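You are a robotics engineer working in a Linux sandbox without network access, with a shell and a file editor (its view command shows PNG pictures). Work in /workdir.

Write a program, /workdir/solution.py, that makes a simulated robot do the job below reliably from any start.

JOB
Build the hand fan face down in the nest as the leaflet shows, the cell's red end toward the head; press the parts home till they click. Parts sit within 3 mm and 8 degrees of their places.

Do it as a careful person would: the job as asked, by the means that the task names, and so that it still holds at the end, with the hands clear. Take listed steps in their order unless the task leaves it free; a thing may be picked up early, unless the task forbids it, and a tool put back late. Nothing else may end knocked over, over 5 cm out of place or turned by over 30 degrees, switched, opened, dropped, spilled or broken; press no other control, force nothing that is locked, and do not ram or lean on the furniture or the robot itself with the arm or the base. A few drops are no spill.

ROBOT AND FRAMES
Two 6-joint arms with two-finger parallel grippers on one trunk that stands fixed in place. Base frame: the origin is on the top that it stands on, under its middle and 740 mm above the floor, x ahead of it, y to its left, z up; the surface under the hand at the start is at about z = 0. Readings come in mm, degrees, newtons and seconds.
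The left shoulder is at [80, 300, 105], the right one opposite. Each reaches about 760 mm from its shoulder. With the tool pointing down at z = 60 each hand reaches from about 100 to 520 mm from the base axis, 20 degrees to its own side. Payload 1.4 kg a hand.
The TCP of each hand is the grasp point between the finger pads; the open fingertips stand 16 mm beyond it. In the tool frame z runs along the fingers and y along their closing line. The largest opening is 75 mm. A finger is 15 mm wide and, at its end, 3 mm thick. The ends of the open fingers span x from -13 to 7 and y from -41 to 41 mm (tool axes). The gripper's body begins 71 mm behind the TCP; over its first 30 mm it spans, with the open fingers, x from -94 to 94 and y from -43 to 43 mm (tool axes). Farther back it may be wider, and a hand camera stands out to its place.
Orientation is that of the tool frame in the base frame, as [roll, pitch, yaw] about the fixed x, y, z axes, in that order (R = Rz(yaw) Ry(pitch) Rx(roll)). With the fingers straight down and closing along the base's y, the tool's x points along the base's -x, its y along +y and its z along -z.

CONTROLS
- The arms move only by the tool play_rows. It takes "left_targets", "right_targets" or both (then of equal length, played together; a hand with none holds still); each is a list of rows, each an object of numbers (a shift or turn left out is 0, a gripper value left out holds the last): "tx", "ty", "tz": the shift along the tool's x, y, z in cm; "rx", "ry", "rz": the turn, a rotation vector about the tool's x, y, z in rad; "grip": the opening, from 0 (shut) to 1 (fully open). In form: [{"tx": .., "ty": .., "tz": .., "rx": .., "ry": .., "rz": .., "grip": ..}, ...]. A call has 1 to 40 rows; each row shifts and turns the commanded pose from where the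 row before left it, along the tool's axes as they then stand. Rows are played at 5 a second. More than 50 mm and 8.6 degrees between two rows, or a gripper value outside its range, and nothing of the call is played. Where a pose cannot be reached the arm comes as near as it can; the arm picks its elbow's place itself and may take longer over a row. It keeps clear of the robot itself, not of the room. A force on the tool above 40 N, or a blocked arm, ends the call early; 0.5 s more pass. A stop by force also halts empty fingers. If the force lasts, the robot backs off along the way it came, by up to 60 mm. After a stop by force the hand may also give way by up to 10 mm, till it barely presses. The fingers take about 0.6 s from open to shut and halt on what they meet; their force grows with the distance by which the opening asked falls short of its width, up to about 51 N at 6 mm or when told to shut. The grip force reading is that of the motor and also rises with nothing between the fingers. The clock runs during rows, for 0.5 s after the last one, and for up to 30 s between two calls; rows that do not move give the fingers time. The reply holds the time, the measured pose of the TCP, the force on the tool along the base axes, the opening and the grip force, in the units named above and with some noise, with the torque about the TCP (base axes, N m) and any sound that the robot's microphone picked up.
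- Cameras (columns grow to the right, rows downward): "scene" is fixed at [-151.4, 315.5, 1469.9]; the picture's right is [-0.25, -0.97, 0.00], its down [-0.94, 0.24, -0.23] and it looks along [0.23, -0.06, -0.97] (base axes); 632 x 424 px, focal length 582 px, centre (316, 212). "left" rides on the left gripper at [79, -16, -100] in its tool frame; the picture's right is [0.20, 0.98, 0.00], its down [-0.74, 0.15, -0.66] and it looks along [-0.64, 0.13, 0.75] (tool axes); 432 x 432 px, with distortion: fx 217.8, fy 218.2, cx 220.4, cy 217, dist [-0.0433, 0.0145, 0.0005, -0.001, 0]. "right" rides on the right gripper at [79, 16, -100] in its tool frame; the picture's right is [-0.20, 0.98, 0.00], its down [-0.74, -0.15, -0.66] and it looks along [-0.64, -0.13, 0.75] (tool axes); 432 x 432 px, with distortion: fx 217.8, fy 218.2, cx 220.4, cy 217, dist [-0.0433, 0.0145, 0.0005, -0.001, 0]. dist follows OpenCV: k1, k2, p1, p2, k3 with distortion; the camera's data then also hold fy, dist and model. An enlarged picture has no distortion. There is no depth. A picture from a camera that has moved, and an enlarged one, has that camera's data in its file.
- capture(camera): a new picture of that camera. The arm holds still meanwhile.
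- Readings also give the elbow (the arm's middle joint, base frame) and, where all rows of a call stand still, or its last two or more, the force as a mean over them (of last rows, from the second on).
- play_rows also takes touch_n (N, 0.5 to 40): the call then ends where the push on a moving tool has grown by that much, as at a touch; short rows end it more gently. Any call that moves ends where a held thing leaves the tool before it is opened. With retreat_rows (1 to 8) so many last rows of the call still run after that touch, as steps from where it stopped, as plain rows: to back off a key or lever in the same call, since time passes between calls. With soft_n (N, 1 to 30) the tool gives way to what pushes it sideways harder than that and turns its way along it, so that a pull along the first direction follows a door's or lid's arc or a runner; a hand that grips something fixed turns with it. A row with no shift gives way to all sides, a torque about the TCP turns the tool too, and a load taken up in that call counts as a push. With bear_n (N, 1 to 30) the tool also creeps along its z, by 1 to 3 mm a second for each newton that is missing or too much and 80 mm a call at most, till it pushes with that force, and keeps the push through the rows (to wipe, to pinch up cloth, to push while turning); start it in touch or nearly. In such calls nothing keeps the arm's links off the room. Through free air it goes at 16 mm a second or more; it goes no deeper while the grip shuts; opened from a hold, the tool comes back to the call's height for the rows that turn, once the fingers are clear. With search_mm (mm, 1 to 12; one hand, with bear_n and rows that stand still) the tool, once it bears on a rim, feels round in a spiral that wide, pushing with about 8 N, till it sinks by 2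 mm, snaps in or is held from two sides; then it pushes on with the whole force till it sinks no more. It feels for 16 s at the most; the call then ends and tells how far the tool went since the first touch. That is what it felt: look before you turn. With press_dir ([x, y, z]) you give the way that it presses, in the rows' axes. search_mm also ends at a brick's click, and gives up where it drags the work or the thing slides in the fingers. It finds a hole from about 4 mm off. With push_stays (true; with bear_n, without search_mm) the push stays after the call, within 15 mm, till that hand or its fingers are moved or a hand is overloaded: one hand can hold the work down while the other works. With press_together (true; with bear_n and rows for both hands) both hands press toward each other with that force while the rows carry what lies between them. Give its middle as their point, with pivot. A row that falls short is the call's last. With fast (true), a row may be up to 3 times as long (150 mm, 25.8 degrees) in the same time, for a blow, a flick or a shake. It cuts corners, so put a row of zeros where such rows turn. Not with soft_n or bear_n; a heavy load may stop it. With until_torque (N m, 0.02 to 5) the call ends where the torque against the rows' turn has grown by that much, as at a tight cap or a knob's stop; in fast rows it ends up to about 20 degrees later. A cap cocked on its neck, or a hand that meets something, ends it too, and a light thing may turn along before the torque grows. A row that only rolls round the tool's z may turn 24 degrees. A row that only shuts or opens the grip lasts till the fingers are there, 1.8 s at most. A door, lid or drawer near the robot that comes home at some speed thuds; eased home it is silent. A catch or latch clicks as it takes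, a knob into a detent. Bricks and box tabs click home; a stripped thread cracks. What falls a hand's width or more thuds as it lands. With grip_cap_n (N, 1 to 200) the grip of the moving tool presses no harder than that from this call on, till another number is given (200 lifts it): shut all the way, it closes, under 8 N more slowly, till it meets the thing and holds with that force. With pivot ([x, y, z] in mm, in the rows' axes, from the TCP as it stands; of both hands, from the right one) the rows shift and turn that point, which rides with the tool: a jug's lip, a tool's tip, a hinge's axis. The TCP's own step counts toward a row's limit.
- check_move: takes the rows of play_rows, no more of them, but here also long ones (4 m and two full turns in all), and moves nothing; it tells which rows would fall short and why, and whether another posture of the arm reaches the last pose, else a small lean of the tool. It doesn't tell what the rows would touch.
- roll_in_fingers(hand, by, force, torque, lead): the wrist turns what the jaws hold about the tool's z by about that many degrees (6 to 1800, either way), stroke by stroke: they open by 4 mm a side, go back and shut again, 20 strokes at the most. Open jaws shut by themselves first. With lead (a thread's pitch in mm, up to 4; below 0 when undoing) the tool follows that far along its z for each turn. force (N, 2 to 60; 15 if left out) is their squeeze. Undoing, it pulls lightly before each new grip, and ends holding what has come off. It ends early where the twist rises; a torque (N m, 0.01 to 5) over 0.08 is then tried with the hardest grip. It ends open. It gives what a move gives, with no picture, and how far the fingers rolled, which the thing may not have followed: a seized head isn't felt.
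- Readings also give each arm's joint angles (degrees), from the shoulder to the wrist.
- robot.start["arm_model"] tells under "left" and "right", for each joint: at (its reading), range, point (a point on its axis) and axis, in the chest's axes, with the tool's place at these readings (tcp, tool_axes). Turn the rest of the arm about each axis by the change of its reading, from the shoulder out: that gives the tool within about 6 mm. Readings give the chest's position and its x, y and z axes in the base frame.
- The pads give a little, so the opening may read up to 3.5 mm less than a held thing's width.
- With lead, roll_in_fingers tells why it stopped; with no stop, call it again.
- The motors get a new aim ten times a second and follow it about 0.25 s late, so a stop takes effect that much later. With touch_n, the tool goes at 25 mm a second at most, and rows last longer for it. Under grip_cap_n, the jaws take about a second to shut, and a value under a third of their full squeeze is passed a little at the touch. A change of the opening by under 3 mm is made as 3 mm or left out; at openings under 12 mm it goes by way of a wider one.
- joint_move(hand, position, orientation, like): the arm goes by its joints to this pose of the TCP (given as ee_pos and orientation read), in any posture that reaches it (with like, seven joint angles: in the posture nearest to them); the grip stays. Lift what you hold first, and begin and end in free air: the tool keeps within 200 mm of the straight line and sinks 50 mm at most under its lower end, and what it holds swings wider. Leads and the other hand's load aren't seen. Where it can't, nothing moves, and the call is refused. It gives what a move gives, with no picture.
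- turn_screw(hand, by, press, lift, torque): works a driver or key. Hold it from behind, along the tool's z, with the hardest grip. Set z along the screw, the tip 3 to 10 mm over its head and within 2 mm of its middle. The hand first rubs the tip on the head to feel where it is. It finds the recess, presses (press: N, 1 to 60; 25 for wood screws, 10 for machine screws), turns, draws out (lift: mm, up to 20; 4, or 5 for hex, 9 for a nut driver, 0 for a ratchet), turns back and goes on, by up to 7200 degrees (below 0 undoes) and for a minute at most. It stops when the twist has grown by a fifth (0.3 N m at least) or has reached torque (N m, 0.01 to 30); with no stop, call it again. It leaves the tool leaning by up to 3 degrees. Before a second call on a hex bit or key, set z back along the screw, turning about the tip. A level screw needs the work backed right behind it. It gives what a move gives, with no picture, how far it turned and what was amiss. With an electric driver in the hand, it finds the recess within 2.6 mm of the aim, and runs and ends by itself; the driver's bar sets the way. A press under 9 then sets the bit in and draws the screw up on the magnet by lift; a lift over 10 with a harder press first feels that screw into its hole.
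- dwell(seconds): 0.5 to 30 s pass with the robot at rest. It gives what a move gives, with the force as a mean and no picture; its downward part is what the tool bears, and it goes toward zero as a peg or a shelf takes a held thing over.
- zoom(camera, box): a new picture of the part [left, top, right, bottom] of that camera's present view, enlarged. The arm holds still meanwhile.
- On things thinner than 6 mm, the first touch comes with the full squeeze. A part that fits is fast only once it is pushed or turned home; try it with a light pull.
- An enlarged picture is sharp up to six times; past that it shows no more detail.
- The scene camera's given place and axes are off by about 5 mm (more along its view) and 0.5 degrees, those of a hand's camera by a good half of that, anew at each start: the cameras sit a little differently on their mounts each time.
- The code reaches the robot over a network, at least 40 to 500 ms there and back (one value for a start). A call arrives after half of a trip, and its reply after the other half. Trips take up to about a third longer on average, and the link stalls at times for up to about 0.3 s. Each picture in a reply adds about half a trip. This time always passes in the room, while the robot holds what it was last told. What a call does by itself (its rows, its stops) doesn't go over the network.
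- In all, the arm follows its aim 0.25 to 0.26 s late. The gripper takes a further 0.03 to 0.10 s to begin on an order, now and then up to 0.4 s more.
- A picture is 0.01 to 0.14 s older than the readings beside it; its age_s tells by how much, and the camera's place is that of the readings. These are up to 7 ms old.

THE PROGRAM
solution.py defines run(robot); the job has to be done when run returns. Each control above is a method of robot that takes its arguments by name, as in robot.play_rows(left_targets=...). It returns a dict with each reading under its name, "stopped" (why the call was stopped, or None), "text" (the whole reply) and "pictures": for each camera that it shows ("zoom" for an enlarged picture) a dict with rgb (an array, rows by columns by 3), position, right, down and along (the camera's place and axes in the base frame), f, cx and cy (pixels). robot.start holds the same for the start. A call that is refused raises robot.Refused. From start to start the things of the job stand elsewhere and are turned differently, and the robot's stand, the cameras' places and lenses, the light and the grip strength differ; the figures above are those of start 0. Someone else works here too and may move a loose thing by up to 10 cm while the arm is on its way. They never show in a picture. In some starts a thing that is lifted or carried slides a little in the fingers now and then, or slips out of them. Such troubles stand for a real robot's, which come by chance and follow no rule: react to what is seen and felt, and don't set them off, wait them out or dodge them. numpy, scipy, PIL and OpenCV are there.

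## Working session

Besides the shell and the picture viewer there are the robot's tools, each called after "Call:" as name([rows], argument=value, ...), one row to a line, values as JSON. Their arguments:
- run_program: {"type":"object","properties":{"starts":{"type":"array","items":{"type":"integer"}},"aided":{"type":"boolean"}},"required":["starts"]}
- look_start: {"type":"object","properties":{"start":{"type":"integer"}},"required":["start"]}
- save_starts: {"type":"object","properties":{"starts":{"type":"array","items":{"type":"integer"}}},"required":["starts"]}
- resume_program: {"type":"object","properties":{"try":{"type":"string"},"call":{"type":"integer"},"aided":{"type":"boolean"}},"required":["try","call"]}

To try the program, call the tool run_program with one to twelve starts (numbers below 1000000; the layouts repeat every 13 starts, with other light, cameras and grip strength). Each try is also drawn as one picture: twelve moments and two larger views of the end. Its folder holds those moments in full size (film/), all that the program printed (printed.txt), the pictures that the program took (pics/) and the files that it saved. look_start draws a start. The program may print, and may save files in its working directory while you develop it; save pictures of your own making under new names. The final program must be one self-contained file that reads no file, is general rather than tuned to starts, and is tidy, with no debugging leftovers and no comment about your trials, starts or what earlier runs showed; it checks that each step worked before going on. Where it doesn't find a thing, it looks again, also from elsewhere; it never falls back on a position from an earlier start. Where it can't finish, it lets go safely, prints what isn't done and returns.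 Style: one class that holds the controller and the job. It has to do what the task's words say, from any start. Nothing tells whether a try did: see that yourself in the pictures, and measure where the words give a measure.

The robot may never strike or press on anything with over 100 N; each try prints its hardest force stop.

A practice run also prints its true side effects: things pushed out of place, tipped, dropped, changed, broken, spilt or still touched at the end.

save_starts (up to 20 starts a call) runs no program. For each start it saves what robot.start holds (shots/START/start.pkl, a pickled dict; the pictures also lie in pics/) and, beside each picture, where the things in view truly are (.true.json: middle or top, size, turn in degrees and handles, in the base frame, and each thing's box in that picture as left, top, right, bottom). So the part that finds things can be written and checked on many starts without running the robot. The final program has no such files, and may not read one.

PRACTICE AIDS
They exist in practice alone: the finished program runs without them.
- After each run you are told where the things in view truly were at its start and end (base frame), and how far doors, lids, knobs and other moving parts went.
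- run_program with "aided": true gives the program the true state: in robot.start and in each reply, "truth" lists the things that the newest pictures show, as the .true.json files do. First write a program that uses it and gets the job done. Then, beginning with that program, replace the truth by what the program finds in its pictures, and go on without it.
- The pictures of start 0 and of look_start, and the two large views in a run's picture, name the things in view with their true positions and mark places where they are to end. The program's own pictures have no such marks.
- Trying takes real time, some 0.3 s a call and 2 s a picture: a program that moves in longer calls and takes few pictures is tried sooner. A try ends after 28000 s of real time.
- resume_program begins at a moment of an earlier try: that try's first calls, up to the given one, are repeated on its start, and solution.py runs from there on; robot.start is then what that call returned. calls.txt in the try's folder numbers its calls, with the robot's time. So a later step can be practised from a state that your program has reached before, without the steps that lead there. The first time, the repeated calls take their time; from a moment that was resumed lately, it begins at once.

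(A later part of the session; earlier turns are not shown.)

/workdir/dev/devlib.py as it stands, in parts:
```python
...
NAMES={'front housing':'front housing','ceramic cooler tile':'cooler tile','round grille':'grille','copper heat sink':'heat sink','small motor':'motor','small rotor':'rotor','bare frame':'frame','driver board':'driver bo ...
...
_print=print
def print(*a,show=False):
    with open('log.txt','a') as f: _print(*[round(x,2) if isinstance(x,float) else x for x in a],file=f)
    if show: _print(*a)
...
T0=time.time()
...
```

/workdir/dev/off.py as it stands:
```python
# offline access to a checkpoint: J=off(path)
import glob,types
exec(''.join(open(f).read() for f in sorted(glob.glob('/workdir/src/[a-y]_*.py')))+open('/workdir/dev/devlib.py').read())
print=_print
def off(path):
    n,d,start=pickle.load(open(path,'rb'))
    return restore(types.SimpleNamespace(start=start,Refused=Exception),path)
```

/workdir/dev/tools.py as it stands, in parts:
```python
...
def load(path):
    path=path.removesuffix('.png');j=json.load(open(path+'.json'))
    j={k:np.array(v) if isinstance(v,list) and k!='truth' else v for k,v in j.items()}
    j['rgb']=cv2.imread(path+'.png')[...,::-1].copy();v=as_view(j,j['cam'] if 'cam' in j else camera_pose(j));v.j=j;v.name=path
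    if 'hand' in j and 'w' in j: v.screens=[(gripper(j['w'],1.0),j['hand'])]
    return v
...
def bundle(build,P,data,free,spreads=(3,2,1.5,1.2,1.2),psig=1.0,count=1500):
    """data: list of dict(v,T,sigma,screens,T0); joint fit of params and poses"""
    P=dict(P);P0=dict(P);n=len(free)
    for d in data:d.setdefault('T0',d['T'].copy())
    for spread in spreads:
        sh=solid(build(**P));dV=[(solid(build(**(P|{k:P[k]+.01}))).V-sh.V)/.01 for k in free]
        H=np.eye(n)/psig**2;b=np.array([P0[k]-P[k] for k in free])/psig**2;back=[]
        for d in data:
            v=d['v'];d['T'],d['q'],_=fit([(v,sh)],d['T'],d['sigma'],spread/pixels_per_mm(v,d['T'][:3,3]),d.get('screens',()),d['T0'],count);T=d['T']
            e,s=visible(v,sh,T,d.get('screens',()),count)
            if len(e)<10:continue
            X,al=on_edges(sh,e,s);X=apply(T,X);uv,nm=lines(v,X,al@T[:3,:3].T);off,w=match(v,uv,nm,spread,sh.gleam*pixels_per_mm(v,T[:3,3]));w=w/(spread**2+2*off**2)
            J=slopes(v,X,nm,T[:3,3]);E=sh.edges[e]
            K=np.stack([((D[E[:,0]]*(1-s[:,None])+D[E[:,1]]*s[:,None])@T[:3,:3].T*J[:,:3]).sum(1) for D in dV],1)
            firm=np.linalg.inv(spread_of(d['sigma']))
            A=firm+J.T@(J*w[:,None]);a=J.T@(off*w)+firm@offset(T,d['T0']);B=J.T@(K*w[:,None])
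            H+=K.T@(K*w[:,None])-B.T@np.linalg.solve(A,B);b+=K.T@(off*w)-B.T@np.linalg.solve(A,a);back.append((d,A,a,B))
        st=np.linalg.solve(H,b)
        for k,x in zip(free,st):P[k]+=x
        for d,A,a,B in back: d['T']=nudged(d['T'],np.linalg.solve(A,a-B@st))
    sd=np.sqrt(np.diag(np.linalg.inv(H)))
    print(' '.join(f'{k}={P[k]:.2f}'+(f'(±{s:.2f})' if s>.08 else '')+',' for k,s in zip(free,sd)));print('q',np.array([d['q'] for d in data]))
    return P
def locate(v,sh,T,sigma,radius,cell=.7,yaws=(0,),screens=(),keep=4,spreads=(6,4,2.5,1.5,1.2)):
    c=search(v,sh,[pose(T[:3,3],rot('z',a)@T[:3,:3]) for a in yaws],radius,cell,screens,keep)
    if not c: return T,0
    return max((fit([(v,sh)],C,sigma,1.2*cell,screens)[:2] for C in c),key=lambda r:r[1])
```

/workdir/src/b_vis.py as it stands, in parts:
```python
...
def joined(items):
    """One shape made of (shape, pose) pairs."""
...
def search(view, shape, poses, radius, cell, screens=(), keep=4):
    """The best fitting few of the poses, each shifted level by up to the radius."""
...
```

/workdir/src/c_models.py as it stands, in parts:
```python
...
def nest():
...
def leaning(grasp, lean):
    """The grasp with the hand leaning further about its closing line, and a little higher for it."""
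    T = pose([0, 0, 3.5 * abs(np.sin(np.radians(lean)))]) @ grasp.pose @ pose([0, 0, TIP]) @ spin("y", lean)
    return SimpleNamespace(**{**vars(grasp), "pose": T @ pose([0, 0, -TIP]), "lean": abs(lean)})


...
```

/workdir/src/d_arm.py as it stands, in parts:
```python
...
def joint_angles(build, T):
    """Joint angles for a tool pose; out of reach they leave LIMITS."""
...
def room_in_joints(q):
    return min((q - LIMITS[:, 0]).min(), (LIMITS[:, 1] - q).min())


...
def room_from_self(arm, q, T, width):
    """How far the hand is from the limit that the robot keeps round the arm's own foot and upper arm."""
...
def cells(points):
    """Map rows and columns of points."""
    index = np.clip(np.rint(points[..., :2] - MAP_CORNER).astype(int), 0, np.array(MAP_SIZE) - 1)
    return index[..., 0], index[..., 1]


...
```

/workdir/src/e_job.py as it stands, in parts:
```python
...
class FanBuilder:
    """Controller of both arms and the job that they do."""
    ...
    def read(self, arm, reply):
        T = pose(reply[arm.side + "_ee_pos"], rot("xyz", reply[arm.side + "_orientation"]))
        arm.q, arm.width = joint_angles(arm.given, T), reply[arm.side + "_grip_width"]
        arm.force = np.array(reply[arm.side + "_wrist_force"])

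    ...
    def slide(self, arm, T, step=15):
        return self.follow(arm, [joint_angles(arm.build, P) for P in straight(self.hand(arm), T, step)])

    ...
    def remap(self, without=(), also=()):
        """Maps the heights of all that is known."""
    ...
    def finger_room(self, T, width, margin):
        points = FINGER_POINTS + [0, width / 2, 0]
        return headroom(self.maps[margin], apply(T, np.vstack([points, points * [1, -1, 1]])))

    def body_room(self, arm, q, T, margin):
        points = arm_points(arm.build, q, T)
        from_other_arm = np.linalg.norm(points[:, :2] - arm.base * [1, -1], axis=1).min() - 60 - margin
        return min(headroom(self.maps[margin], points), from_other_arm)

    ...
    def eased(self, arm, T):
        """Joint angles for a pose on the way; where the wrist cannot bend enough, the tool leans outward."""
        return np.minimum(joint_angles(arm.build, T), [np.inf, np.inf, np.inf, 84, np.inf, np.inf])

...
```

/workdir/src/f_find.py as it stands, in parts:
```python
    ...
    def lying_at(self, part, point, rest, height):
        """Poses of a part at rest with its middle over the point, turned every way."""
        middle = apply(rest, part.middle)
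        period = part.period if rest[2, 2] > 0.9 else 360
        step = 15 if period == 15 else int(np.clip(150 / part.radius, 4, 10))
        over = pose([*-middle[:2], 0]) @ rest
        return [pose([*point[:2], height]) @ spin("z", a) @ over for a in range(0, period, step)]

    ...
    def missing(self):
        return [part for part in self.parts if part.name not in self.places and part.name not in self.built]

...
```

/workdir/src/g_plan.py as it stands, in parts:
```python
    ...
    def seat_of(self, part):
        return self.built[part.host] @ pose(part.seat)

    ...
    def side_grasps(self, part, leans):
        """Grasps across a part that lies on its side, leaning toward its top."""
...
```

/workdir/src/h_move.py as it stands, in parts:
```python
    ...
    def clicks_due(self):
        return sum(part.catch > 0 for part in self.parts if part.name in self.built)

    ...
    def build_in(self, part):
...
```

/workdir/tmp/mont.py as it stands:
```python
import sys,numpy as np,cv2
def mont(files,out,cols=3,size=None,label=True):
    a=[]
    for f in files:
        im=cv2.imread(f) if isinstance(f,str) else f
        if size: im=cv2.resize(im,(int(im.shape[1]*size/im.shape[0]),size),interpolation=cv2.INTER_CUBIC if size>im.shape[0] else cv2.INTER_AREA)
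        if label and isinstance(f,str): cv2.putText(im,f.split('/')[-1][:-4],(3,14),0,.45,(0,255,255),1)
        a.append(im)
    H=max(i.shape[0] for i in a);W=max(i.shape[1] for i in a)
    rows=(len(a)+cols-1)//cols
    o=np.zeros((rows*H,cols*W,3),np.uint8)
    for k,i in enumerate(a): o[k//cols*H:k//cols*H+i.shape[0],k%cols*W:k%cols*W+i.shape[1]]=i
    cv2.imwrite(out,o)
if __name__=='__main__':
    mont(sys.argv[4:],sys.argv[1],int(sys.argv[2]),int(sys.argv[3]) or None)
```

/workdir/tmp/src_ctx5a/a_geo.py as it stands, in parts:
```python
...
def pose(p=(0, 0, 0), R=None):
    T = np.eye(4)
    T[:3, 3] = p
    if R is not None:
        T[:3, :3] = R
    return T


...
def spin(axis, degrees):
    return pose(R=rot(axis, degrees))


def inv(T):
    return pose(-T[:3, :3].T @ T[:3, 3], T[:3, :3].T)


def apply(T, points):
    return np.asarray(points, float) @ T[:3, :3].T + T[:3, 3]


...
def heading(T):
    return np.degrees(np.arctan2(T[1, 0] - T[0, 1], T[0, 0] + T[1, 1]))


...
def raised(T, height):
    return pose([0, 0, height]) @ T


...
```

```bash
cd /workdir && sed -i "s/d\['T'\],d\['q'\],_=fit(\[(v,sh)\],d\['T'\],d\['sigma'\],spread\/pixels_per_mm(v,d\['T'\]\[:3,3\]),d.get('screens',()),d\['T0'\],count);T=d\['T'\]/ff=fit([(v,sh)],d['T'],d['sigma'],spread\/pixels_per_mm(v,d['T'][:3,3]),d.get('screens',()),d['T0'],count,bloom=d.get('bloom',.05));d['T'],d['q']=ff.T,ff.met;T=d['T']/; s/return max((fit(\[(v,sh)\],C,sigma,1.2\*cell,screens)\[:2\] for C in c),key=lambda r:r\[1\])/return max(((f.T,f.met) for C in c for f in [fit([(v,sh)],C,sigma,1.2*cell,screens)]),key=lambda r:r[1])/" dev/tools.py && python3 - <<'EOF'
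import json
for s in range(13):
    j=json.load(open(f'/workdir/shots/{s}/pics/000_scene.true.json'))
    print(s,' '.join('%s(%d,%d,%d|%d)'%(t['name'].split()[-1][:5],*t['centre'],t['yaw']) for t in j['things']))
EOF
nproc; free -g | head -2
```

```text
0 housi(170,53,13|150) tile(232,416,16|-123) grill(347,-78,6|-148) sink(240,85,5|-90) motor(113,460,8|155) rotor(300,564,8|158) frame(156,598,9|15) board(204,374,19|-123) cell(186,-61,9|-150) clamp(383,266,6|-99) shell(348,109,17|19) ring(9,130,5|-63) leafl(548,235,133|-87) rings(549,-295,55|-88) palle(204,374,8|-123) rotor(543,-105,85|-89)
1 housi(273,90,13|67) tile(145,71,16|-98) grill(126,-474,6|-7) sink(19,-120,5|-89) motor(401,-26,8|152) rotor(121,194,8|-113) frame(264,-62,9|-177) board(138,22,19|-98) cell(403,-300,9|166) clamp(205,-106,6|104) loop(130,-28,16|-98) shell(324,-346,17|-13) ring(236,-511,5|38) housi(543,345,55|-92) shell(549,155,70|-91) leafl(564,-159,133|-90)
2 housi(341,389,13|106) tile(225,390,16|-108) grill(252,92,6|-128) sink(318,485,5|26) motor(343,288,8|60) rotor(380,551,8|-149) frame(132,525,9|148) board(210,342,19|-108) cell(128,80,9|13) clamp(212,-17,6|92) loop(194,295,16|-108) shell(352,11,17|5) ring(352,-136,5|7) leafl(521,188,133|-91) rings(599,-345,55|-88) palle(210,342,8|-108)
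3 housi(244,163,13|-133) tile(159,25,16|-97) grill(261,-462,6|-124) sink(221,91,5|69) motor(30,94,8|12) rotor(94,150,8|-131) frame(365,14,9|13) board(153,-25,19|-97) cell(380,-218,9|-144) clamp(237,-306,6|-132) loop(146,-75,16|-97) shell(363,-361,17|-2) ring(122,-544,5|36) housi(543,345,55|-92) leafl(550,-183,133|-86) shell(549,155,70|-91)
4 housi(407,360,13|-135) tile(287,256,16|-111) grill(244,-67,6|102) sink(362,254,5|164) motor(183,139,8|-59) rotor(375,161,8|-95) frame(169,447,9|87) board(269,209,19|-111) cell(353,-254,9|88) clamp(406,-132,6|-76) loop(251,163,16|-111) shell(385,-4,17|-26) ring(84,-76,5|68) palle(269,209,8|-111) rotor(593,-255,85|-89) shell(599,405,70|-91)
5 housi(280,80,13|-155) tile(292,454,16|-105) grill(188,36,6|-30) sink(375,290,5|-134) motor(396,190,8|122) rotor(316,284,8|-62) frame(407,482,9|159) board(280,406,19|-105) cell(249,261,9|0) clamp(35,129,6|171) loop(266,358,16|-105) shell(425,-9,17|7) ring(118,-157,5|151) palle(280,406,8|-105) rings(599,-345,55|-88) leafl(604,160,133|-91)
6 housi(52,450,13|28) tile(292,411,16|-106) grill(96,81,6|-5) sink(397,285,5|141) rotor(192,500,8|-48) frame(237,26,9|-159) board(278,363,19|-106) clamp(119,-80,6|-72) loop(263,315,16|-106) shell(400,26,17|9) ring(253,-127,5|-68) palle(278,363,8|-106) rings(599,-345,55|-88) leafl(586,170,133|-86) rotor(593,-155,85|-89) shell(599,505,70|-91)
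7 housi(421,240,13|-33) grill(195,95,6|-89) sink(307,85,5|-11) motor(84,151,8|99) frame(362,401,9|118) board(202,393,19|-74) cell(25,151,9|-158) clamp(229,-147,6|178) loop(215,345,16|-74) shell(392,49,17|12) ring(277,-28,5|143) rings(599,-345,55|-88) leafl(587,169,133|-92) rotor(593,-155,85|-89) palle(202,393,8|-74) shell(599,505,70|-91)
8 housi(97,91,13|-4) tile(245,384,16|-100) grill(255,-115,6|69) sink(421,420,5|-37) motor(368,389,8|-45) frame(357,277,9|-161) board(237,335,19|-100) clamp(155,180,6|83) loop(227,286,16|-100) shell(296,45,17|-25) ring(345,-123,5|-17) palle(237,335,8|-100) leafl(573,178,133|-90) rings(599,-345,55|-88) rotor(593,-155,85|-89) shell(599,505,70|-91)
9 housi(352,278,13|117) grill(221,40,6|19) sink(407,182,5|-95) motor(219,499,8|65) rotor(408,501,8|-34) frame(139,141,9|-91) board(225,336,19|-86) cell(113,-36,9|-126) clamp(124,58,6|-143) loop(228,286,16|-86) shell(412,51,17|3) ring(210,-102,5|141) palle(225,336,8|-86) rings(599,-345,55|-88) leafl(588,160,133|-90) rotor(593,-155,85|-89)
10 housi(118,449,13|109) tile(233,354,16|-102) grill(103,-86,6|-134) sink(367,259,5|162) rotor(138,228,8|-99) frame(327,497,9|142) board(222,305,19|-102) cell(446,93,9|20) clamp(270,64,6|-24) loop(210,257,16|-102) shell(350,8,17|-13) ring(300,-186,5|157) palle(222,305,8|-102) rings(599,-345,55|-88) leafl(592,180,133|-87) rotor(593,-155,85|-89)
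11 housi(439,216,13|-7) grill(135,9,6|-172) sink(246,263,5|-56) motor(120,234,8|-175) rotor(280,344,8|137) frame(382,417,9|7) board(187,377,19|-88) cell(332,264,9|24) clamp(211,-151,6|-110) loop(188,327,16|-88) shell(389,43,17|-13) ring(139,114,5|-117) rings(599,-345,55|-88) leafl(604,189,133|-87) rotor(593,-155,85|-89) palle(187,377,8|-88)
12 housi(267,520,13|-61) tile(175,423,16|-71) grill(187,65,6|-134) sink(430,269,5|-170) motor(89,179,8|52) rotor(164,248,8|-164) frame(318,348,9|164) board(191,376,19|-71) cell(281,75,9|115) clamp(397,204,6|77) loop(206,328,16|-71) shell(391,53,17|7) leafl(581,179,133|-83) rings(599,-345,55|-88) rotor(593,-155,85|-89) palle(191,376,8|-71)
2
               total        used        free      shared  buff/cache   available
Mem:               3           0           3           0           0           3
```

```bash
cd /workdir && cat > dev/fake.py <<'EOF'
# planner-only dry run from a 'surveyed' checkpoint:  fake.py cp.pk [seed...]   (seed>0: parts shuffled by up to 100 mm and turned)
exec(open('/workdir/dev/off.py').read())
import io,contextlib
class Fake(FanBuilder):
    rows=0
    def follow(s,arm,path):
        for q in path:
            if room_in_joints(q)<-1.5: s.notes_.append('LIMIT%s'%np.round(q));break
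        s.rows+=len(path);arm.q=path[-1]-arm.errors-arm.play;return True
    def settle(s,arm,T,*a,**k): return s.follow(arm,[joint_angles(arm.build,T)])
    def grip(s,arm,width,force=200): arm.width=width if force==200 and width>0 or not s.taking else s.taking
    taking=0
    def take(s,way,T,lift):
        s.taking=way.grasp.width;FanBuilder.take(s,way,T,lift);s.taking=0
    def sight(s,arm,part,T): return T
    def regard(s,*a): pass
    def look_at_load(s,*a): pass
    def relax(s,*a): pass
    def keep(s,*a,**k): pass
    def checkpoint(s,*a,**k): pass
    def lower_in(s,load,aside):
        s.slide(load.arm,raised(s.nest@load.seat,load.part.short)@inv(load.pose));return 0
    def inspect(s,arm,part,seat): return s.nest@seat,s.nest@seat
    def push(s,arm,goal,most):
        s.slide(arm,goal);s.slide(arm,raised(goal,18));s.clicks+=1
    def seek(s,part): raise RuntimeError('unknown '+part.name)
    def detour(s,*a):
        t=time.process_time();r=FanBuilder.detour(s,*a);s.notes_.append('detour%d:%s/%.0fs'%(a[-1],len(r) if r else None,time.process_time()-t));return r
def dry(path,seed):
    global print
    J=off(path);J.__class__=Fake;J.notes_=[];rng=np.random.default_rng(seed)
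    tr={NAMES.get(t['name'],t['name']):t for t in json.load(open('/workdir/shots/%d/pics/000_scene.true.json'%(int(re.search(r'start(\d+)',path)[1])%13)))['things']}
    for p in [J.things['pallet']]+J.missing():
        if p.name in tr and p.name not in J.places:
            t=tr[p.name];J.places[p.name]=J.lying_at(p,np.array(t['centre']),p.rests[-1],t['foot_top_z'][0] if t['foot_top_z'][0]>8 else 0)[0]
            c=apply(J.places[p.name],p.middle);J.places[p.name]=pose(c)@spin('z',t['yaw'])@pose(-c)@J.places[p.name]
    J.remap()
    if seed:
        for name in rng.permutation([n for n,T in J.places.items() if n!='pallet' and abs(T[2,3]-14)>.1]):
            p=J.things[name];T0=J.places[name];J.remap(without=(name,));c=apply(T0,p.middle)*[1,1,0]
            for _ in range(50):
                T=pose(c+np.r_[rng.uniform(-75,75,2),0])@spin('z',rng.uniform(0,360))@pose(-c)@T0
                V=apply(T,p.shape.V)
                if J.maps[21][cells(V)].max()<0 and V[:,0].min()>10 and V[:,0].max()<470 and min(np.linalg.norm(T[:2,3]-a.base) for a in J.arms)>130: J.places[name]=T;break
        J.remap()
    out=[];t0=time.process_time()
    def print(*a,**k):
        if a and a[0]=='plan': J.notes_.append(a[3][0].upper()+a[2][0]+('(%.2f)'%a[4] if a[4]<.3 else ''))
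        if a and a[0]=='TROUBLE': J.notes_.append('<<%s>>'%a[1])
    for p in J.parts:
        J.notes_=[];T=J.places.get(p.name)
        if T is None: J.notes_=['?']
        else:
            try: J.build_in(p)
            except RuntimeError: J.notes_=J.notes_[:4]+['FAIL at %s r%d'%(np.round(apply(T,p.middle)[:2]),min(np.linalg.norm(apply(T,p.middle)[:2]-a.base) for a in J.arms))]
        if p.name not in J.built:
            J.built[p.name]=J.seat_of(p);J.places.pop(p.name,None);J.assembly=joined([(J.assembly,np.eye(4)),(p.shape,J.built[p.name])]);J.clicks=J.clicks_due()
            for A in J.arms: A.load=None
            J.remap()
        out.append(p.name.split()[-1]+':'+' '.join(J.notes_))
    _print(path.split('/')[1],seed,'cpu %.0f'%(time.process_time()-t0),' | '.join(out),flush=True)
if __name__=='__main__':
    for path in [a for a in sys.argv[1:] if not a.isdigit()]:
        for seed in [int(a) for a in sys.argv[1:] if a.isdigit()] or [0]: dry(path,seed)
EOF
ls runs/03[12]_*/cp_*surveyed.pk; python3 dev/fake.py runs/03[12]_*/cp_*surveyed.pk 0
```

```text
runs/031_start3/cp_0122_surveyed.pk
runs/031_start8/cp_0090_surveyed.pk
runs/032_start13/cp_0122_surveyed.pk
runs/032_start14/cp_0118_surveyed.pk
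runs/032_start15/cp_0119_surveyed.pk
runs/032_start17/cp_0118_surveyed.pk
runs/032_start18/cp_0088_surveyed.pk
031_start3 0 cpu 11 housing:Dr detour12:4/4s | tile:Dr | sink:Dr | motor:<<no grasp reaches the motor>> <<no grasp reaches the motor>> <<no grasp reaches the motor>> <<no grasp reaches the motor>> FAIL at [ 24. 101.] r201 | rotor:Dr | frame:Dr | board:Dr | cell:Dr | clamp:Dr | loop:Dr | shell:Dr | grille:Dr | ring:Dr
031_start8 0 cpu 10 housing:Rl Dl | tile:Dl | sink:Rl Dl | motor:Rl Dl | rotor:Dl | frame:Dl | board:Dl | cell:Rl Dl | clamp:Rl Dl | loop:Dl | shell:Dl | grille:Dl | ring:Rr detour12:4/0s Dl detour12:3/1s
032_start13 0 cpu 10 housing:Dl | tile:Dl | sink:Dl | motor:Rl Dl | rotor:Dl detour12:3/0s detour12:3/0s | frame:Dl | board:Dl | cell:Dl | clamp:Rl detour12:3/0s Dl | loop:Dl | shell:Rl Dl | grille:Dl | ring:Dl detour12:3/1s detour12:5/0s
032_start14 0 cpu 21 housing:Dr detour12:3/2s | tile:Dr | sink:Dr detour3:4/1s detour3:6/1s | motor:<<no grasp reaches the motor>> <<no grasp reaches the motor>> <<no grasp reaches the motor>> <<no grasp reaches the motor>> FAIL at [395. -25.] r433 | rotor:Rl Dr detour12:5/2s | frame:Rl detour12:4/3s Dr detour12:3/0s detour12:4/0s | board:Dr | cell:<<no grasp reaches the cell>> <<no grasp reaches the cell>> <<no grasp reaches the cell>> <<no grasp reaches the cell>> FAIL at [ 405. -299.] r344 | clamp:Rr Dr | loop:Dr(0.27) detour12:3/0s detour12:3/0s | shell:Dr | grille:Dr | ring:Dr detour12:3/0s detour12:3/0s
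032_start15 0 cpu 11 housing:Dl detour12:3/0s | tile:Dl | sink:Dl | motor:Rl Rl Dl | rotor:Dl detour12:3/0s detour12:4/0s | frame:Rl Dl | board:Dl | cell:Rl Dl | clamp:Dl | loop:Dl | shell:Rr detour12:4/1s Dl | grille:Dl | ring:Rr detour12:4/0s Dl detour12:3/0s
032_start17 0 cpu 8 housing:Rl Dl | tile:Dl | sink:Dl | motor:Rl Rl Dl | rotor:Dl | frame:Dl | board:Dl | cell:Dr detour12:3/0s detour12:3/0s | clamp:Dr | loop:Dl | shell:Dl | grille:Dl | ring:Dl detour12:3/0s detour12:3/1s
032_start18 0 cpu 7 housing:Dl | tile:Dl | sink:Dl | motor:<<no grasp reaches the motor>> <<no grasp reaches the motor>> <<no grasp reaches the motor>> <<no grasp reaches the motor>> FAIL at [399. 189.] r356 | rotor:Dl | frame:Rl(0.26) detour12:3/0s detour12:3/0s Dl | board:Dl | cell:Dl | clamp:Rl Dl | loop:Dl | shell:Rl Dl | grille:Dl | ring:Dl detour12:3/0s
```

```bash
cd /workdir && cat tmp/map.py; cat > tmp/why.py <<'EOF'
exec(open('/workdir/dev/off.py').read())
def why(J,arm,T,opening):
    q=joint_angles(arm.build,T);over=J.eased(arm,raised(T,45))
    return 'j%5.1f/%5.1f self%5.1f/%5.1f body6 %6.1f tips1 %6.1f'%(room_in_joints(q),room_in_joints(over),room_from_self(arm,q,T,opening),room_from_self(arm,over,raised(T,45),opening),J.body_room(arm,q,T,6),J.finger_room(T,opening,1))+' q%s'%np.round(q)
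J=off(sys.argv[1]);p=J.things[sys.argv[2]];T=J.places[p.name];J.remap(without=(p.name,))
print(p.name,T[:3,3],heading(T),T[:3,2],[a.base for a in J.arms])
G=J.side_grasps(p,[31,0,-30]) if T[2,2]<.9 else [leaning(g,l) for g in p.grasps+p.handles if not g.lean for l in (0,28)]
for arm in J.arms:
    for g in G: print(arm.side,g.lean,why(J,arm,T@g.pose,g.opening))
EOF
python3 tmp/why.py runs/031_start3/cp_0122_surveyed.pk motor; python3 tmp/why.py runs/032_start14/cp_0118_surveyed.pk motor;python3 tmp/why.py runs/032_start14/cp_0118_surveyed.pk cell; python3 tmp/why.py runs/032_start18/cp_0088_surveyed.pk motor
```

```text
exec(open('dev/off.py').read())
def show(J,f,pts=()):
    h=J.maps[0];im=np.dstack([np.uint8(np.clip(h*4,0,255))]*3);im[...,1]=np.maximum(im[...,1],np.uint8(J.mat.repeat(4,0).repeat(4,1))*70)
    for p in pts: r,c=cells(np.array(p));cv2.circle(im,(int(c),int(r)),3,(0,0,255),-1)
    im=im[200:950,100:1600][::-1,::-1];cv2.imwrite(f,cv2.resize(im,None,fx=.6,fy=.6,interpolation=cv2.INTER_AREA))
if __name__=='__main__':
    J=off(sys.argv[1]);s=int(re.search(r'start(\d+)',sys.argv[1])[1]);pts=[]
    for t in json.load(open(f'/workdir/shots/{s%13}/pics/000_scene.true.json'))['things']:
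        if 'carton' in t['name'] or 'leaflet' in t['name']:
            pts+=list(apply(pose(t['centre'],rot('z',t['yaw'])),grid([-t['size'][0]/2,t['size'][0]/2],[-t['size'][1]/2,t['size'][1]/2],[0])))
    show(J,'tmp/map.png',pts)
motor [ 22.14 111.56   7.47] 10.951438216006919 [ 0.19 -0.98 -0.01] [array([  60., -300.]), array([ 60., 300.])]
right 31 j 53.7/ 53.7 self146.6/158.6 body6 -362.0 tips1    3.0 q[ 94.  14. 115.  19.  -4.  -6.]
right 0 j 20.4/ 10.6 self138.3/111.2 body6 -295.8 tips1    6.3 q[96. 42. 69. 68. -0. -5.]
right 30 j-28.4/ -6.2 self 59.7/ 68.4 body6  -17.3 tips1    3.3 q[ 97.  78.  14. 116.   2.  -4.]
right 31 j-54.8/-54.7 self157.2/163.6 body6 -379.3 tips1 -383.2 q[ 92.   5. 138.   4.  -5. 173.]
right 0 j-55.2/-55.2 self203.0/203.8 body6 -319.7 tips1 -345.2 q[ 94.  22. 100.  56.  -1. 173.]
right 30 j-57.1/-57.1 self122.5/ 88.2 body6 -282.3 tips1    3.2 q[ 96.  56.  46. 106.   2. 175.]
left 31 j-48.3/-48.4 self 67.8/ 72.2 body6 -362.0 tips1    3.0 q[-95.  10. 121.  79.   9. 166.]
left 0 j-35.8/-35.9 self 11.5/ 32.4 body6 -295.8 tips1    6.3 q[-105.  -22.  146.   56.    0.  154.]
left 30 j-15.4/-15.4 self-18.2/ -9.9 body6    5.5 tips1    3.3 q[-130.  -48.  167.   41.  -22.  133.]
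left 31 j 12.7/  4.0 self 75.1/ 67.1 body6 -379.3 tips1 -383.2 q[-92.  28. 107.  75.   7. -10.]
left 0 j 36.3/ 25.2 self 57.2/ 62.4 body6 -319.7 tips1 -345.2 q[-96.  -2. 131.  52.   1. -17.]
left 30 j 21.2/ 30.6 self 23.7/ 24.5 body6 -282.3 tips1    3.2 q[-107.  -33.  154.   33.  -13.  -25.]
motor [390.63 -34.23   7.47] 152.72075659747935 [0.46 0.89 0.  ] [array([  60., -300.]), array([ 60., 300.])]
right 31 j-43.0/-42.9 self 70.7/ 68.1 body6 -359.8 tips1    3.2 q[ 42.  74.  14. 121.  10. 161.]
right 0 j-35.6/-35.5 self212.8/197.8 body6 -294.1 tips1    6.5 q[ 36.  30.  90.  60.  -1. 154.]
right 30 j-33.3/-33.2 self212.9/218.5 body6    6.7 tips1    3.3 q[ 30.  15. 126.  13. -17. 151.]
right 31 j-28.1/ -6.2 self 85.0/ 93.3 body6 -377.3 tips1 -377.3 q[ 44.  80.  14. 116.   8. -16.]
right 0 j 14.6/  4.0 self128.6/ 97.2 body6 -318.3 tips1    6.5 q[ 41.  50.  57.  73.  -1. -22.]
right 30 j 61.5/ 51.9 self209.6/199.4 body6 -281.5 tips1    3.2 q[ 36.  22. 104.  26. -14. -23.]
left 31 j 26.6/ 16.9 self234.5/213.9 body6 -359.8 tips1    3.2 q[-38.  44.  69.  61.  31.  78.]
left 0 j 10.6/  4.0 self185.5/158.2 body6 -294.1 tips1    6.5 q[-50.  55.  48.  77.   1.  68.]
left 30 j-16.5/ -6.2 self130.7/136.7 body6    6.7 tips1    3.3 q[-58.  79.  14. 105. -24.  56.]
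left 31 j 26.5/ 22.1 self237.5/221.1 body6 -377.3 tips1 -377.3 q[-28.  46.  76.  57.  32. -91.]
left 0 j 16.1/  8.5 self218.7/193.6 body6 -318.3 tips1    6.5 q[ -39.   46.   65.   69.    1. -102.]
left 30 j -7.5/ -6.2 self142.9/116.3 body6 -281.5 tips1    3.2 q[ -50.   63.   35.   95.  -26. -116.]
cell [ 404.68 -299.37    0.  ] 166.91594192615443 [0.   0.01 1.  ] [array([  60., -300.]), array([ 60., 300.])]
right 0 j 21.4/ 21.4 self206.6/199.0 body6 -317.1 tips1    7.9 q[ -6.  19. 106.  56.   0.  97.]
right 28 j 35.5/ 27.4 self205.1/197.7 body6 -367.0 tips1    6.7 q[-20.  24. 110.  51. -27.  83.]
right 0 j 30.5/ 20.9 self204.1/195.4 body6 -318.1 tips1    7.9 q[  7.  24. 100.  58.   0. -70.]
right 28 j 17.3/  8.6 self157.8/146.0 body6 -369.8 tips1    6.6 q[ 18.  38.  88.  71.  24. -56.]
right 0 j 17.7/ 17.8 self206.1/198.2 body6 -320.4 tips1    4.7 q[ -3.  20. 105.  55.   0. 100.]
right 28 j 31.3/ 30.3 self209.8/202.8 body6 -339.2 tips1    3.5 q[-16.  23. 111.  48. -28.  87.]
right 0 j 30.3/ 20.8 self201.3/191.5 body6 -321.4 tips1    4.7 q[ 10.  26.  98.  58.   0. -66.]
right 28 j 14.9/  6.3 self151.6/138.1 body6 -373.1 tips1 -373.1 q[ 21.  41.  83.  73.  23. -53.]
right 0 j 24.9/ 23.4 self207.3/199.9 body6 -318.7 tips1    5.2 q[-10.  19. 107.  55.   0.  93.]
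right 28 j 35.3/ 25.8 self202.6/194.5 body6 -369.7 tips1    4.0 q[-23.  25. 108.  53. -27.  79.]
right 0 j 31.7/ 22.0 self208.3/198.9 body6 -320.9 tips1    5.2 q[  4.  23. 102.  56.   0. -73.]
right 28 j 20.6/ 11.8 self164.6/154.5 body6 -372.6 tips1    3.9 q[ 15.  36.  92.  67.  24. -58.]
left 0 j -6.2/ -6.2 self288.7/291.8 body6 -317.1 tips1    7.9 q[-62.  77.  14.  89.   2.  41.]
left 28 j-19.0/ -6.2 self334.0/339.1 body6 -367.0 tips1    6.7 q[-66.  82.  14. 107. -15.  34.]
left 0 j-16.0/-16.0 self275.6/277.1 body6 -318.1 tips1    7.9 q[ -57.   76.   14.   89.    2. -134.]
left 28 j-15.0/-14.9 self257.0/254.6 body6 -369.8 tips1    6.6 q[ -52.   79.   14.   68.   23. -133.]
left 0 j -6.2/ -6.2 self274.6/277.5 body6 -320.4 tips1    4.7 q[-61.  77.  14.  89.   2.  42.]
left 28 j-18.7/ -6.2 self318.1/323.1 body6 -339.2 tips1    3.5 q[-65.  82.  14. 107. -15.  35.]
left 0 j-14.6/-14.6 self261.4/262.6 body6 -321.4 tips1    4.7 q[ -56.   76.   14.   89.    2. -133.]
left 28 j-13.3/-13.2 self244.5/241.7 body6 -373.1 tips1 -373.1 q[ -50.   79.   14.   69.   24. -131.]
left 0 j -6.2/ -6.2 self302.5/305.3 body6 -318.7 tips1    5.2 q[-63.  78.  14.  88.   2.  40.]
left 28 j-18.8/ -6.2 self349.1/353.9 body6 -369.7 tips1    4.0 q[-67.  82.  14. 107. -14.  33.]
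left 0 j-17.3/-17.2 self289.6/291.0 body6 -320.9 tips1    5.2 q[ -58.   77.   14.   89.    2. -135.]
left 28 j-16.6/-16.5 self270.0/267.5 body6 -372.6 tips1    3.9 q[ -53.   80.   14.   67.   23. -135.]
motor [389.77 183.55   7.47] 122.13909318949128 [0.85 0.53 0.01] [array([ 60. , 300.1]), array([  60. , -299.9])]
left 31 j-21.9/-21.9 self154.9/136.1 body6 -358.7 tips1    0.7 q[-12.  37.  82.  85.  21. 140.]
left 0 j -5.4/ -5.5 self183.9/177.2 body6   63.6 tips1   -4.5 q[-25.  17. 109.  54.  -0. 123.]
left 30 j  5.8/  5.8 self171.8/178.3 body6   -3.1 tips1  -11.2 q[-38.  12. 128.  30. -28. 112.]
left 31 j -0.8/  4.0 self121.4/107.2 body6 -376.4 tips1 -376.4 q[ -6.  53.  63.  89.  18. -34.]
left 0 j 29.7/ 20.3 self197.6/185.7 body6   69.4 tips1   -4.5 q[-14.  27.  94.  58.  -0. -46.]
left 30 j 54.1/ 43.9 self208.5/212.7 body6   18.4 tips1   -7.8 q[-26.  12. 117.  34. -26. -55.]
right 31 j-44.0/-44.0 self212.8/214.0 body6 -358.7 tips1    0.7 q[  53.   77.   14.  117.  -11. -162.]
right 0 j-37.1/-37.1 self174.7/175.3 body6   63.6 tips1   -4.5 q[  57.   73.   14.   92.   -0. -155.]
right 30 j-35.8/-35.9 self295.3/279.6 body6   -3.1 tips1  -11.2 q[  62.   43.   80.   28.   14. -154.]
right 31 j-25.3/ -6.2 self253.6/259.2 body6 -376.4 tips1 -376.4 q[ 51.  82.  14. 113. -11.  16.]
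right 0 j -6.2/ -6.2 self192.2/195.0 body6   69.4 tips1   -4.5 q[54. 75. 14. 90. -1. 21.]
right 30 j 14.1/ -6.2 self202.5/164.6 body6   18.4 tips1   -7.8 q[58. 63. 34. 55. 12. 22.]
```

```bash
cd /workdir && python3 tmp/map.py runs/032_start14/cp_0118_surveyed.pk && cp tmp/map.png tmp/map14.png && python3 tmp/map.py runs/032_start18/cp_0088_surveyed.pk && cp tmp/map.png tmp/map18.png && python3 - <<'EOF'
import cv2,numpy as np
a=[cv2.imread(f'/workdir/tmp/map{k}.png') for k in (14,18)]
cv2.imwrite('/workdir/tmp/m.png',np.vstack(a))
EOF
ls runs/032_start14/film runs/032_start14/pics | head -30
```

```text
runs/032_start14/film:
00_0s.png
01_20s.png
02_47s.png
03_64s.png
04_87s.png
05_113s.png
06_137s.png
07_177s.png
08_212s.png
09_253s.png
10_315s.png
11_396s.png

runs/032_start14/pics:
000_left.json
000_left.png
000_right.json
000_right.png
000_scene.json
000_scene.png
006_zoom.json
006_zoom.png
007_zoom.json
007_zoom.png
012_zoom.json
012_zoom.png
014_zoom.json
014_zoom.png
015_zoom.json
```

View /workdir/tmp/m.png

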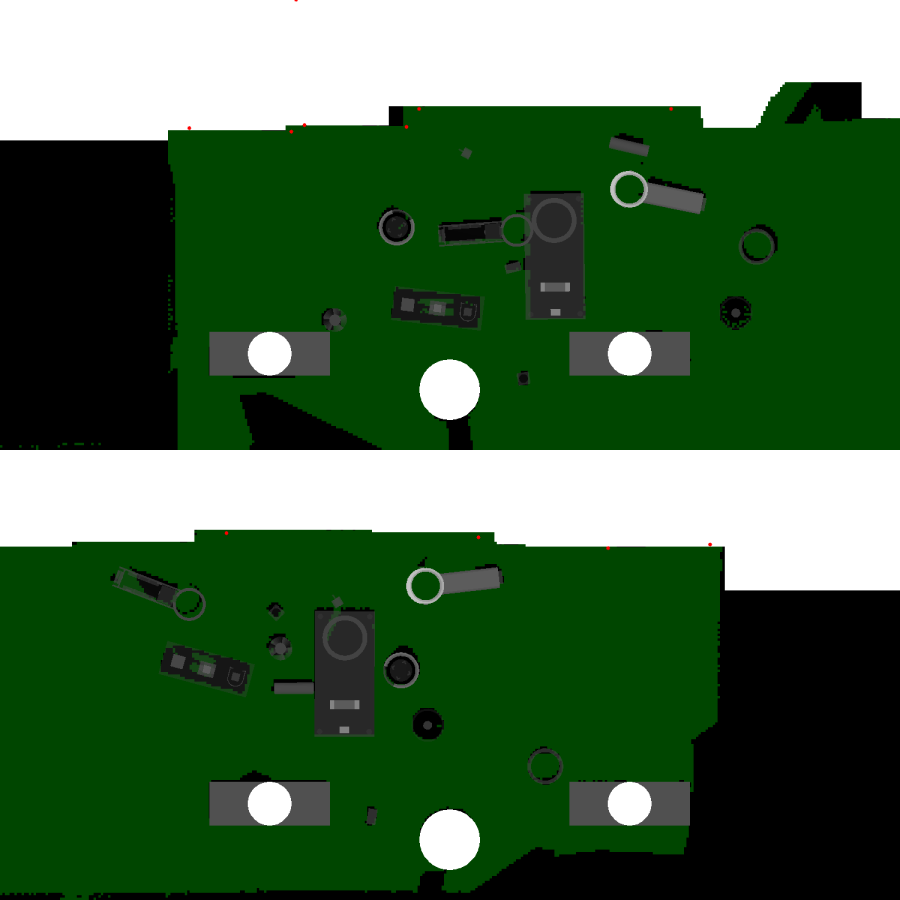

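View /workdir/runs/032_start14/film.png

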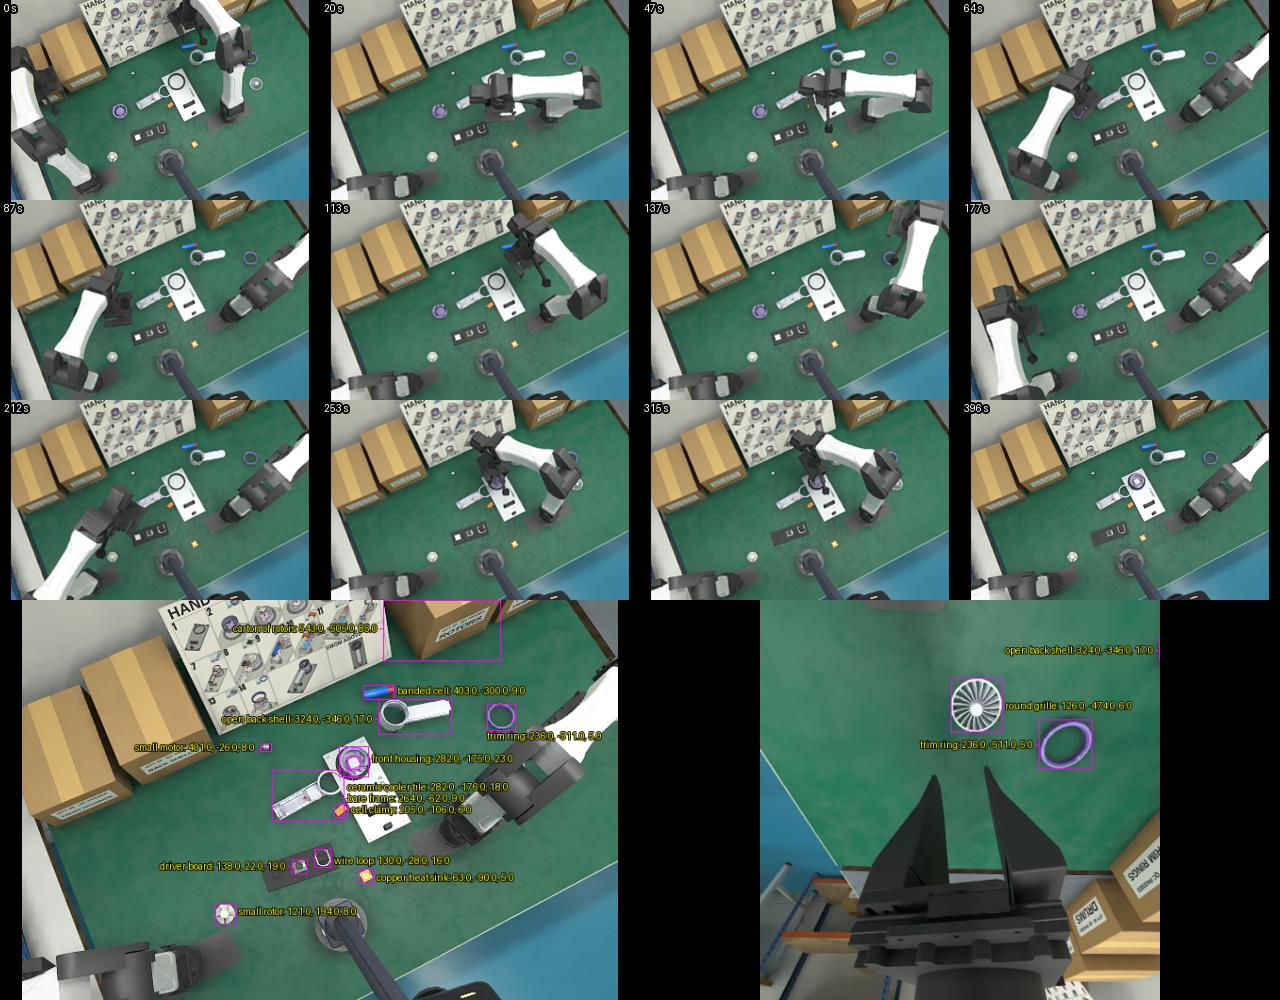

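```bash
cd /workdir && python3 - <<'EOF'
import json
for s in range(13):
    j=json.load(open(f'/workdir/shots/{s}/pics/000_scene.true.json'))
    print(s,[(t['name'][-7:],t['centre'],t['size'],t['tilt']) for t in j['things'] if 'leaflet' in t['name'] or ('carton' in t['name'] and s<3)])
EOF
python3 tmp/mont.py tmp/m.png 2 632 shots/1/pics/000_right.png shots/1/pics/000_scene.png runs/032_start14/film/03_64s.png shots/3/pics/000_scene.png
```

```text
0 [('leaflet', [548.0, 235.0, 133.0], [420.0, 193.0, 265.0], 0), ('m rings', [549.0, -295.0, 55.0], [170.0, 220.0, 110.0], 0), (' rotors', [543.0, -105.0, 85.0], [170.0, 220.0, 170.0], 0)]
1 [('ousings', [543.0, 345.0, 55.0], [170.0, 220.0, 110.0], 0), (' shells', [549.0, 155.0, 70.0], [170.0, 220.0, 140.0], 0), ('leaflet', [564.0, -159.0, 133.0], [420.0, 193.0, 265.0], 0)]
2 [('leaflet', [521.0, 188.0, 133.0], [420.0, 193.0, 265.0], 0), ('m rings', [599.0, -345.0, 55.0], [170.0, 220.0, 110.0], 0)]
3 [('leaflet', [550.0, -183.0, 133.0], [420.0, 193.0, 265.0], 0)]
4 []
5 [('leaflet', [604.0, 160.0, 133.0], [420.0, 193.0, 265.0], 0)]
6 [('leaflet', [586.0, 170.0, 133.0], [420.0, 193.0, 265.0], 0)]
7 [('leaflet', [587.0, 169.0, 133.0], [420.0, 193.0, 265.0], 0)]
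8 [('leaflet', [573.0, 178.0, 133.0], [420.0, 193.0, 265.0], 0)]
9 [('leaflet', [588.0, 160.0, 133.0], [420.0, 193.0, 265.0], 0)]
10 [('leaflet', [592.0, 180.0, 133.0], [420.0, 193.0, 265.0], 0)]
11 [('leaflet', [604.0, 189.0, 133.0], [420.0, 193.0, 265.0], 0)]
12 [('leaflet', [581.0, 179.0, 133.0], [420.0, 193.0, 265.0], 0)]
```

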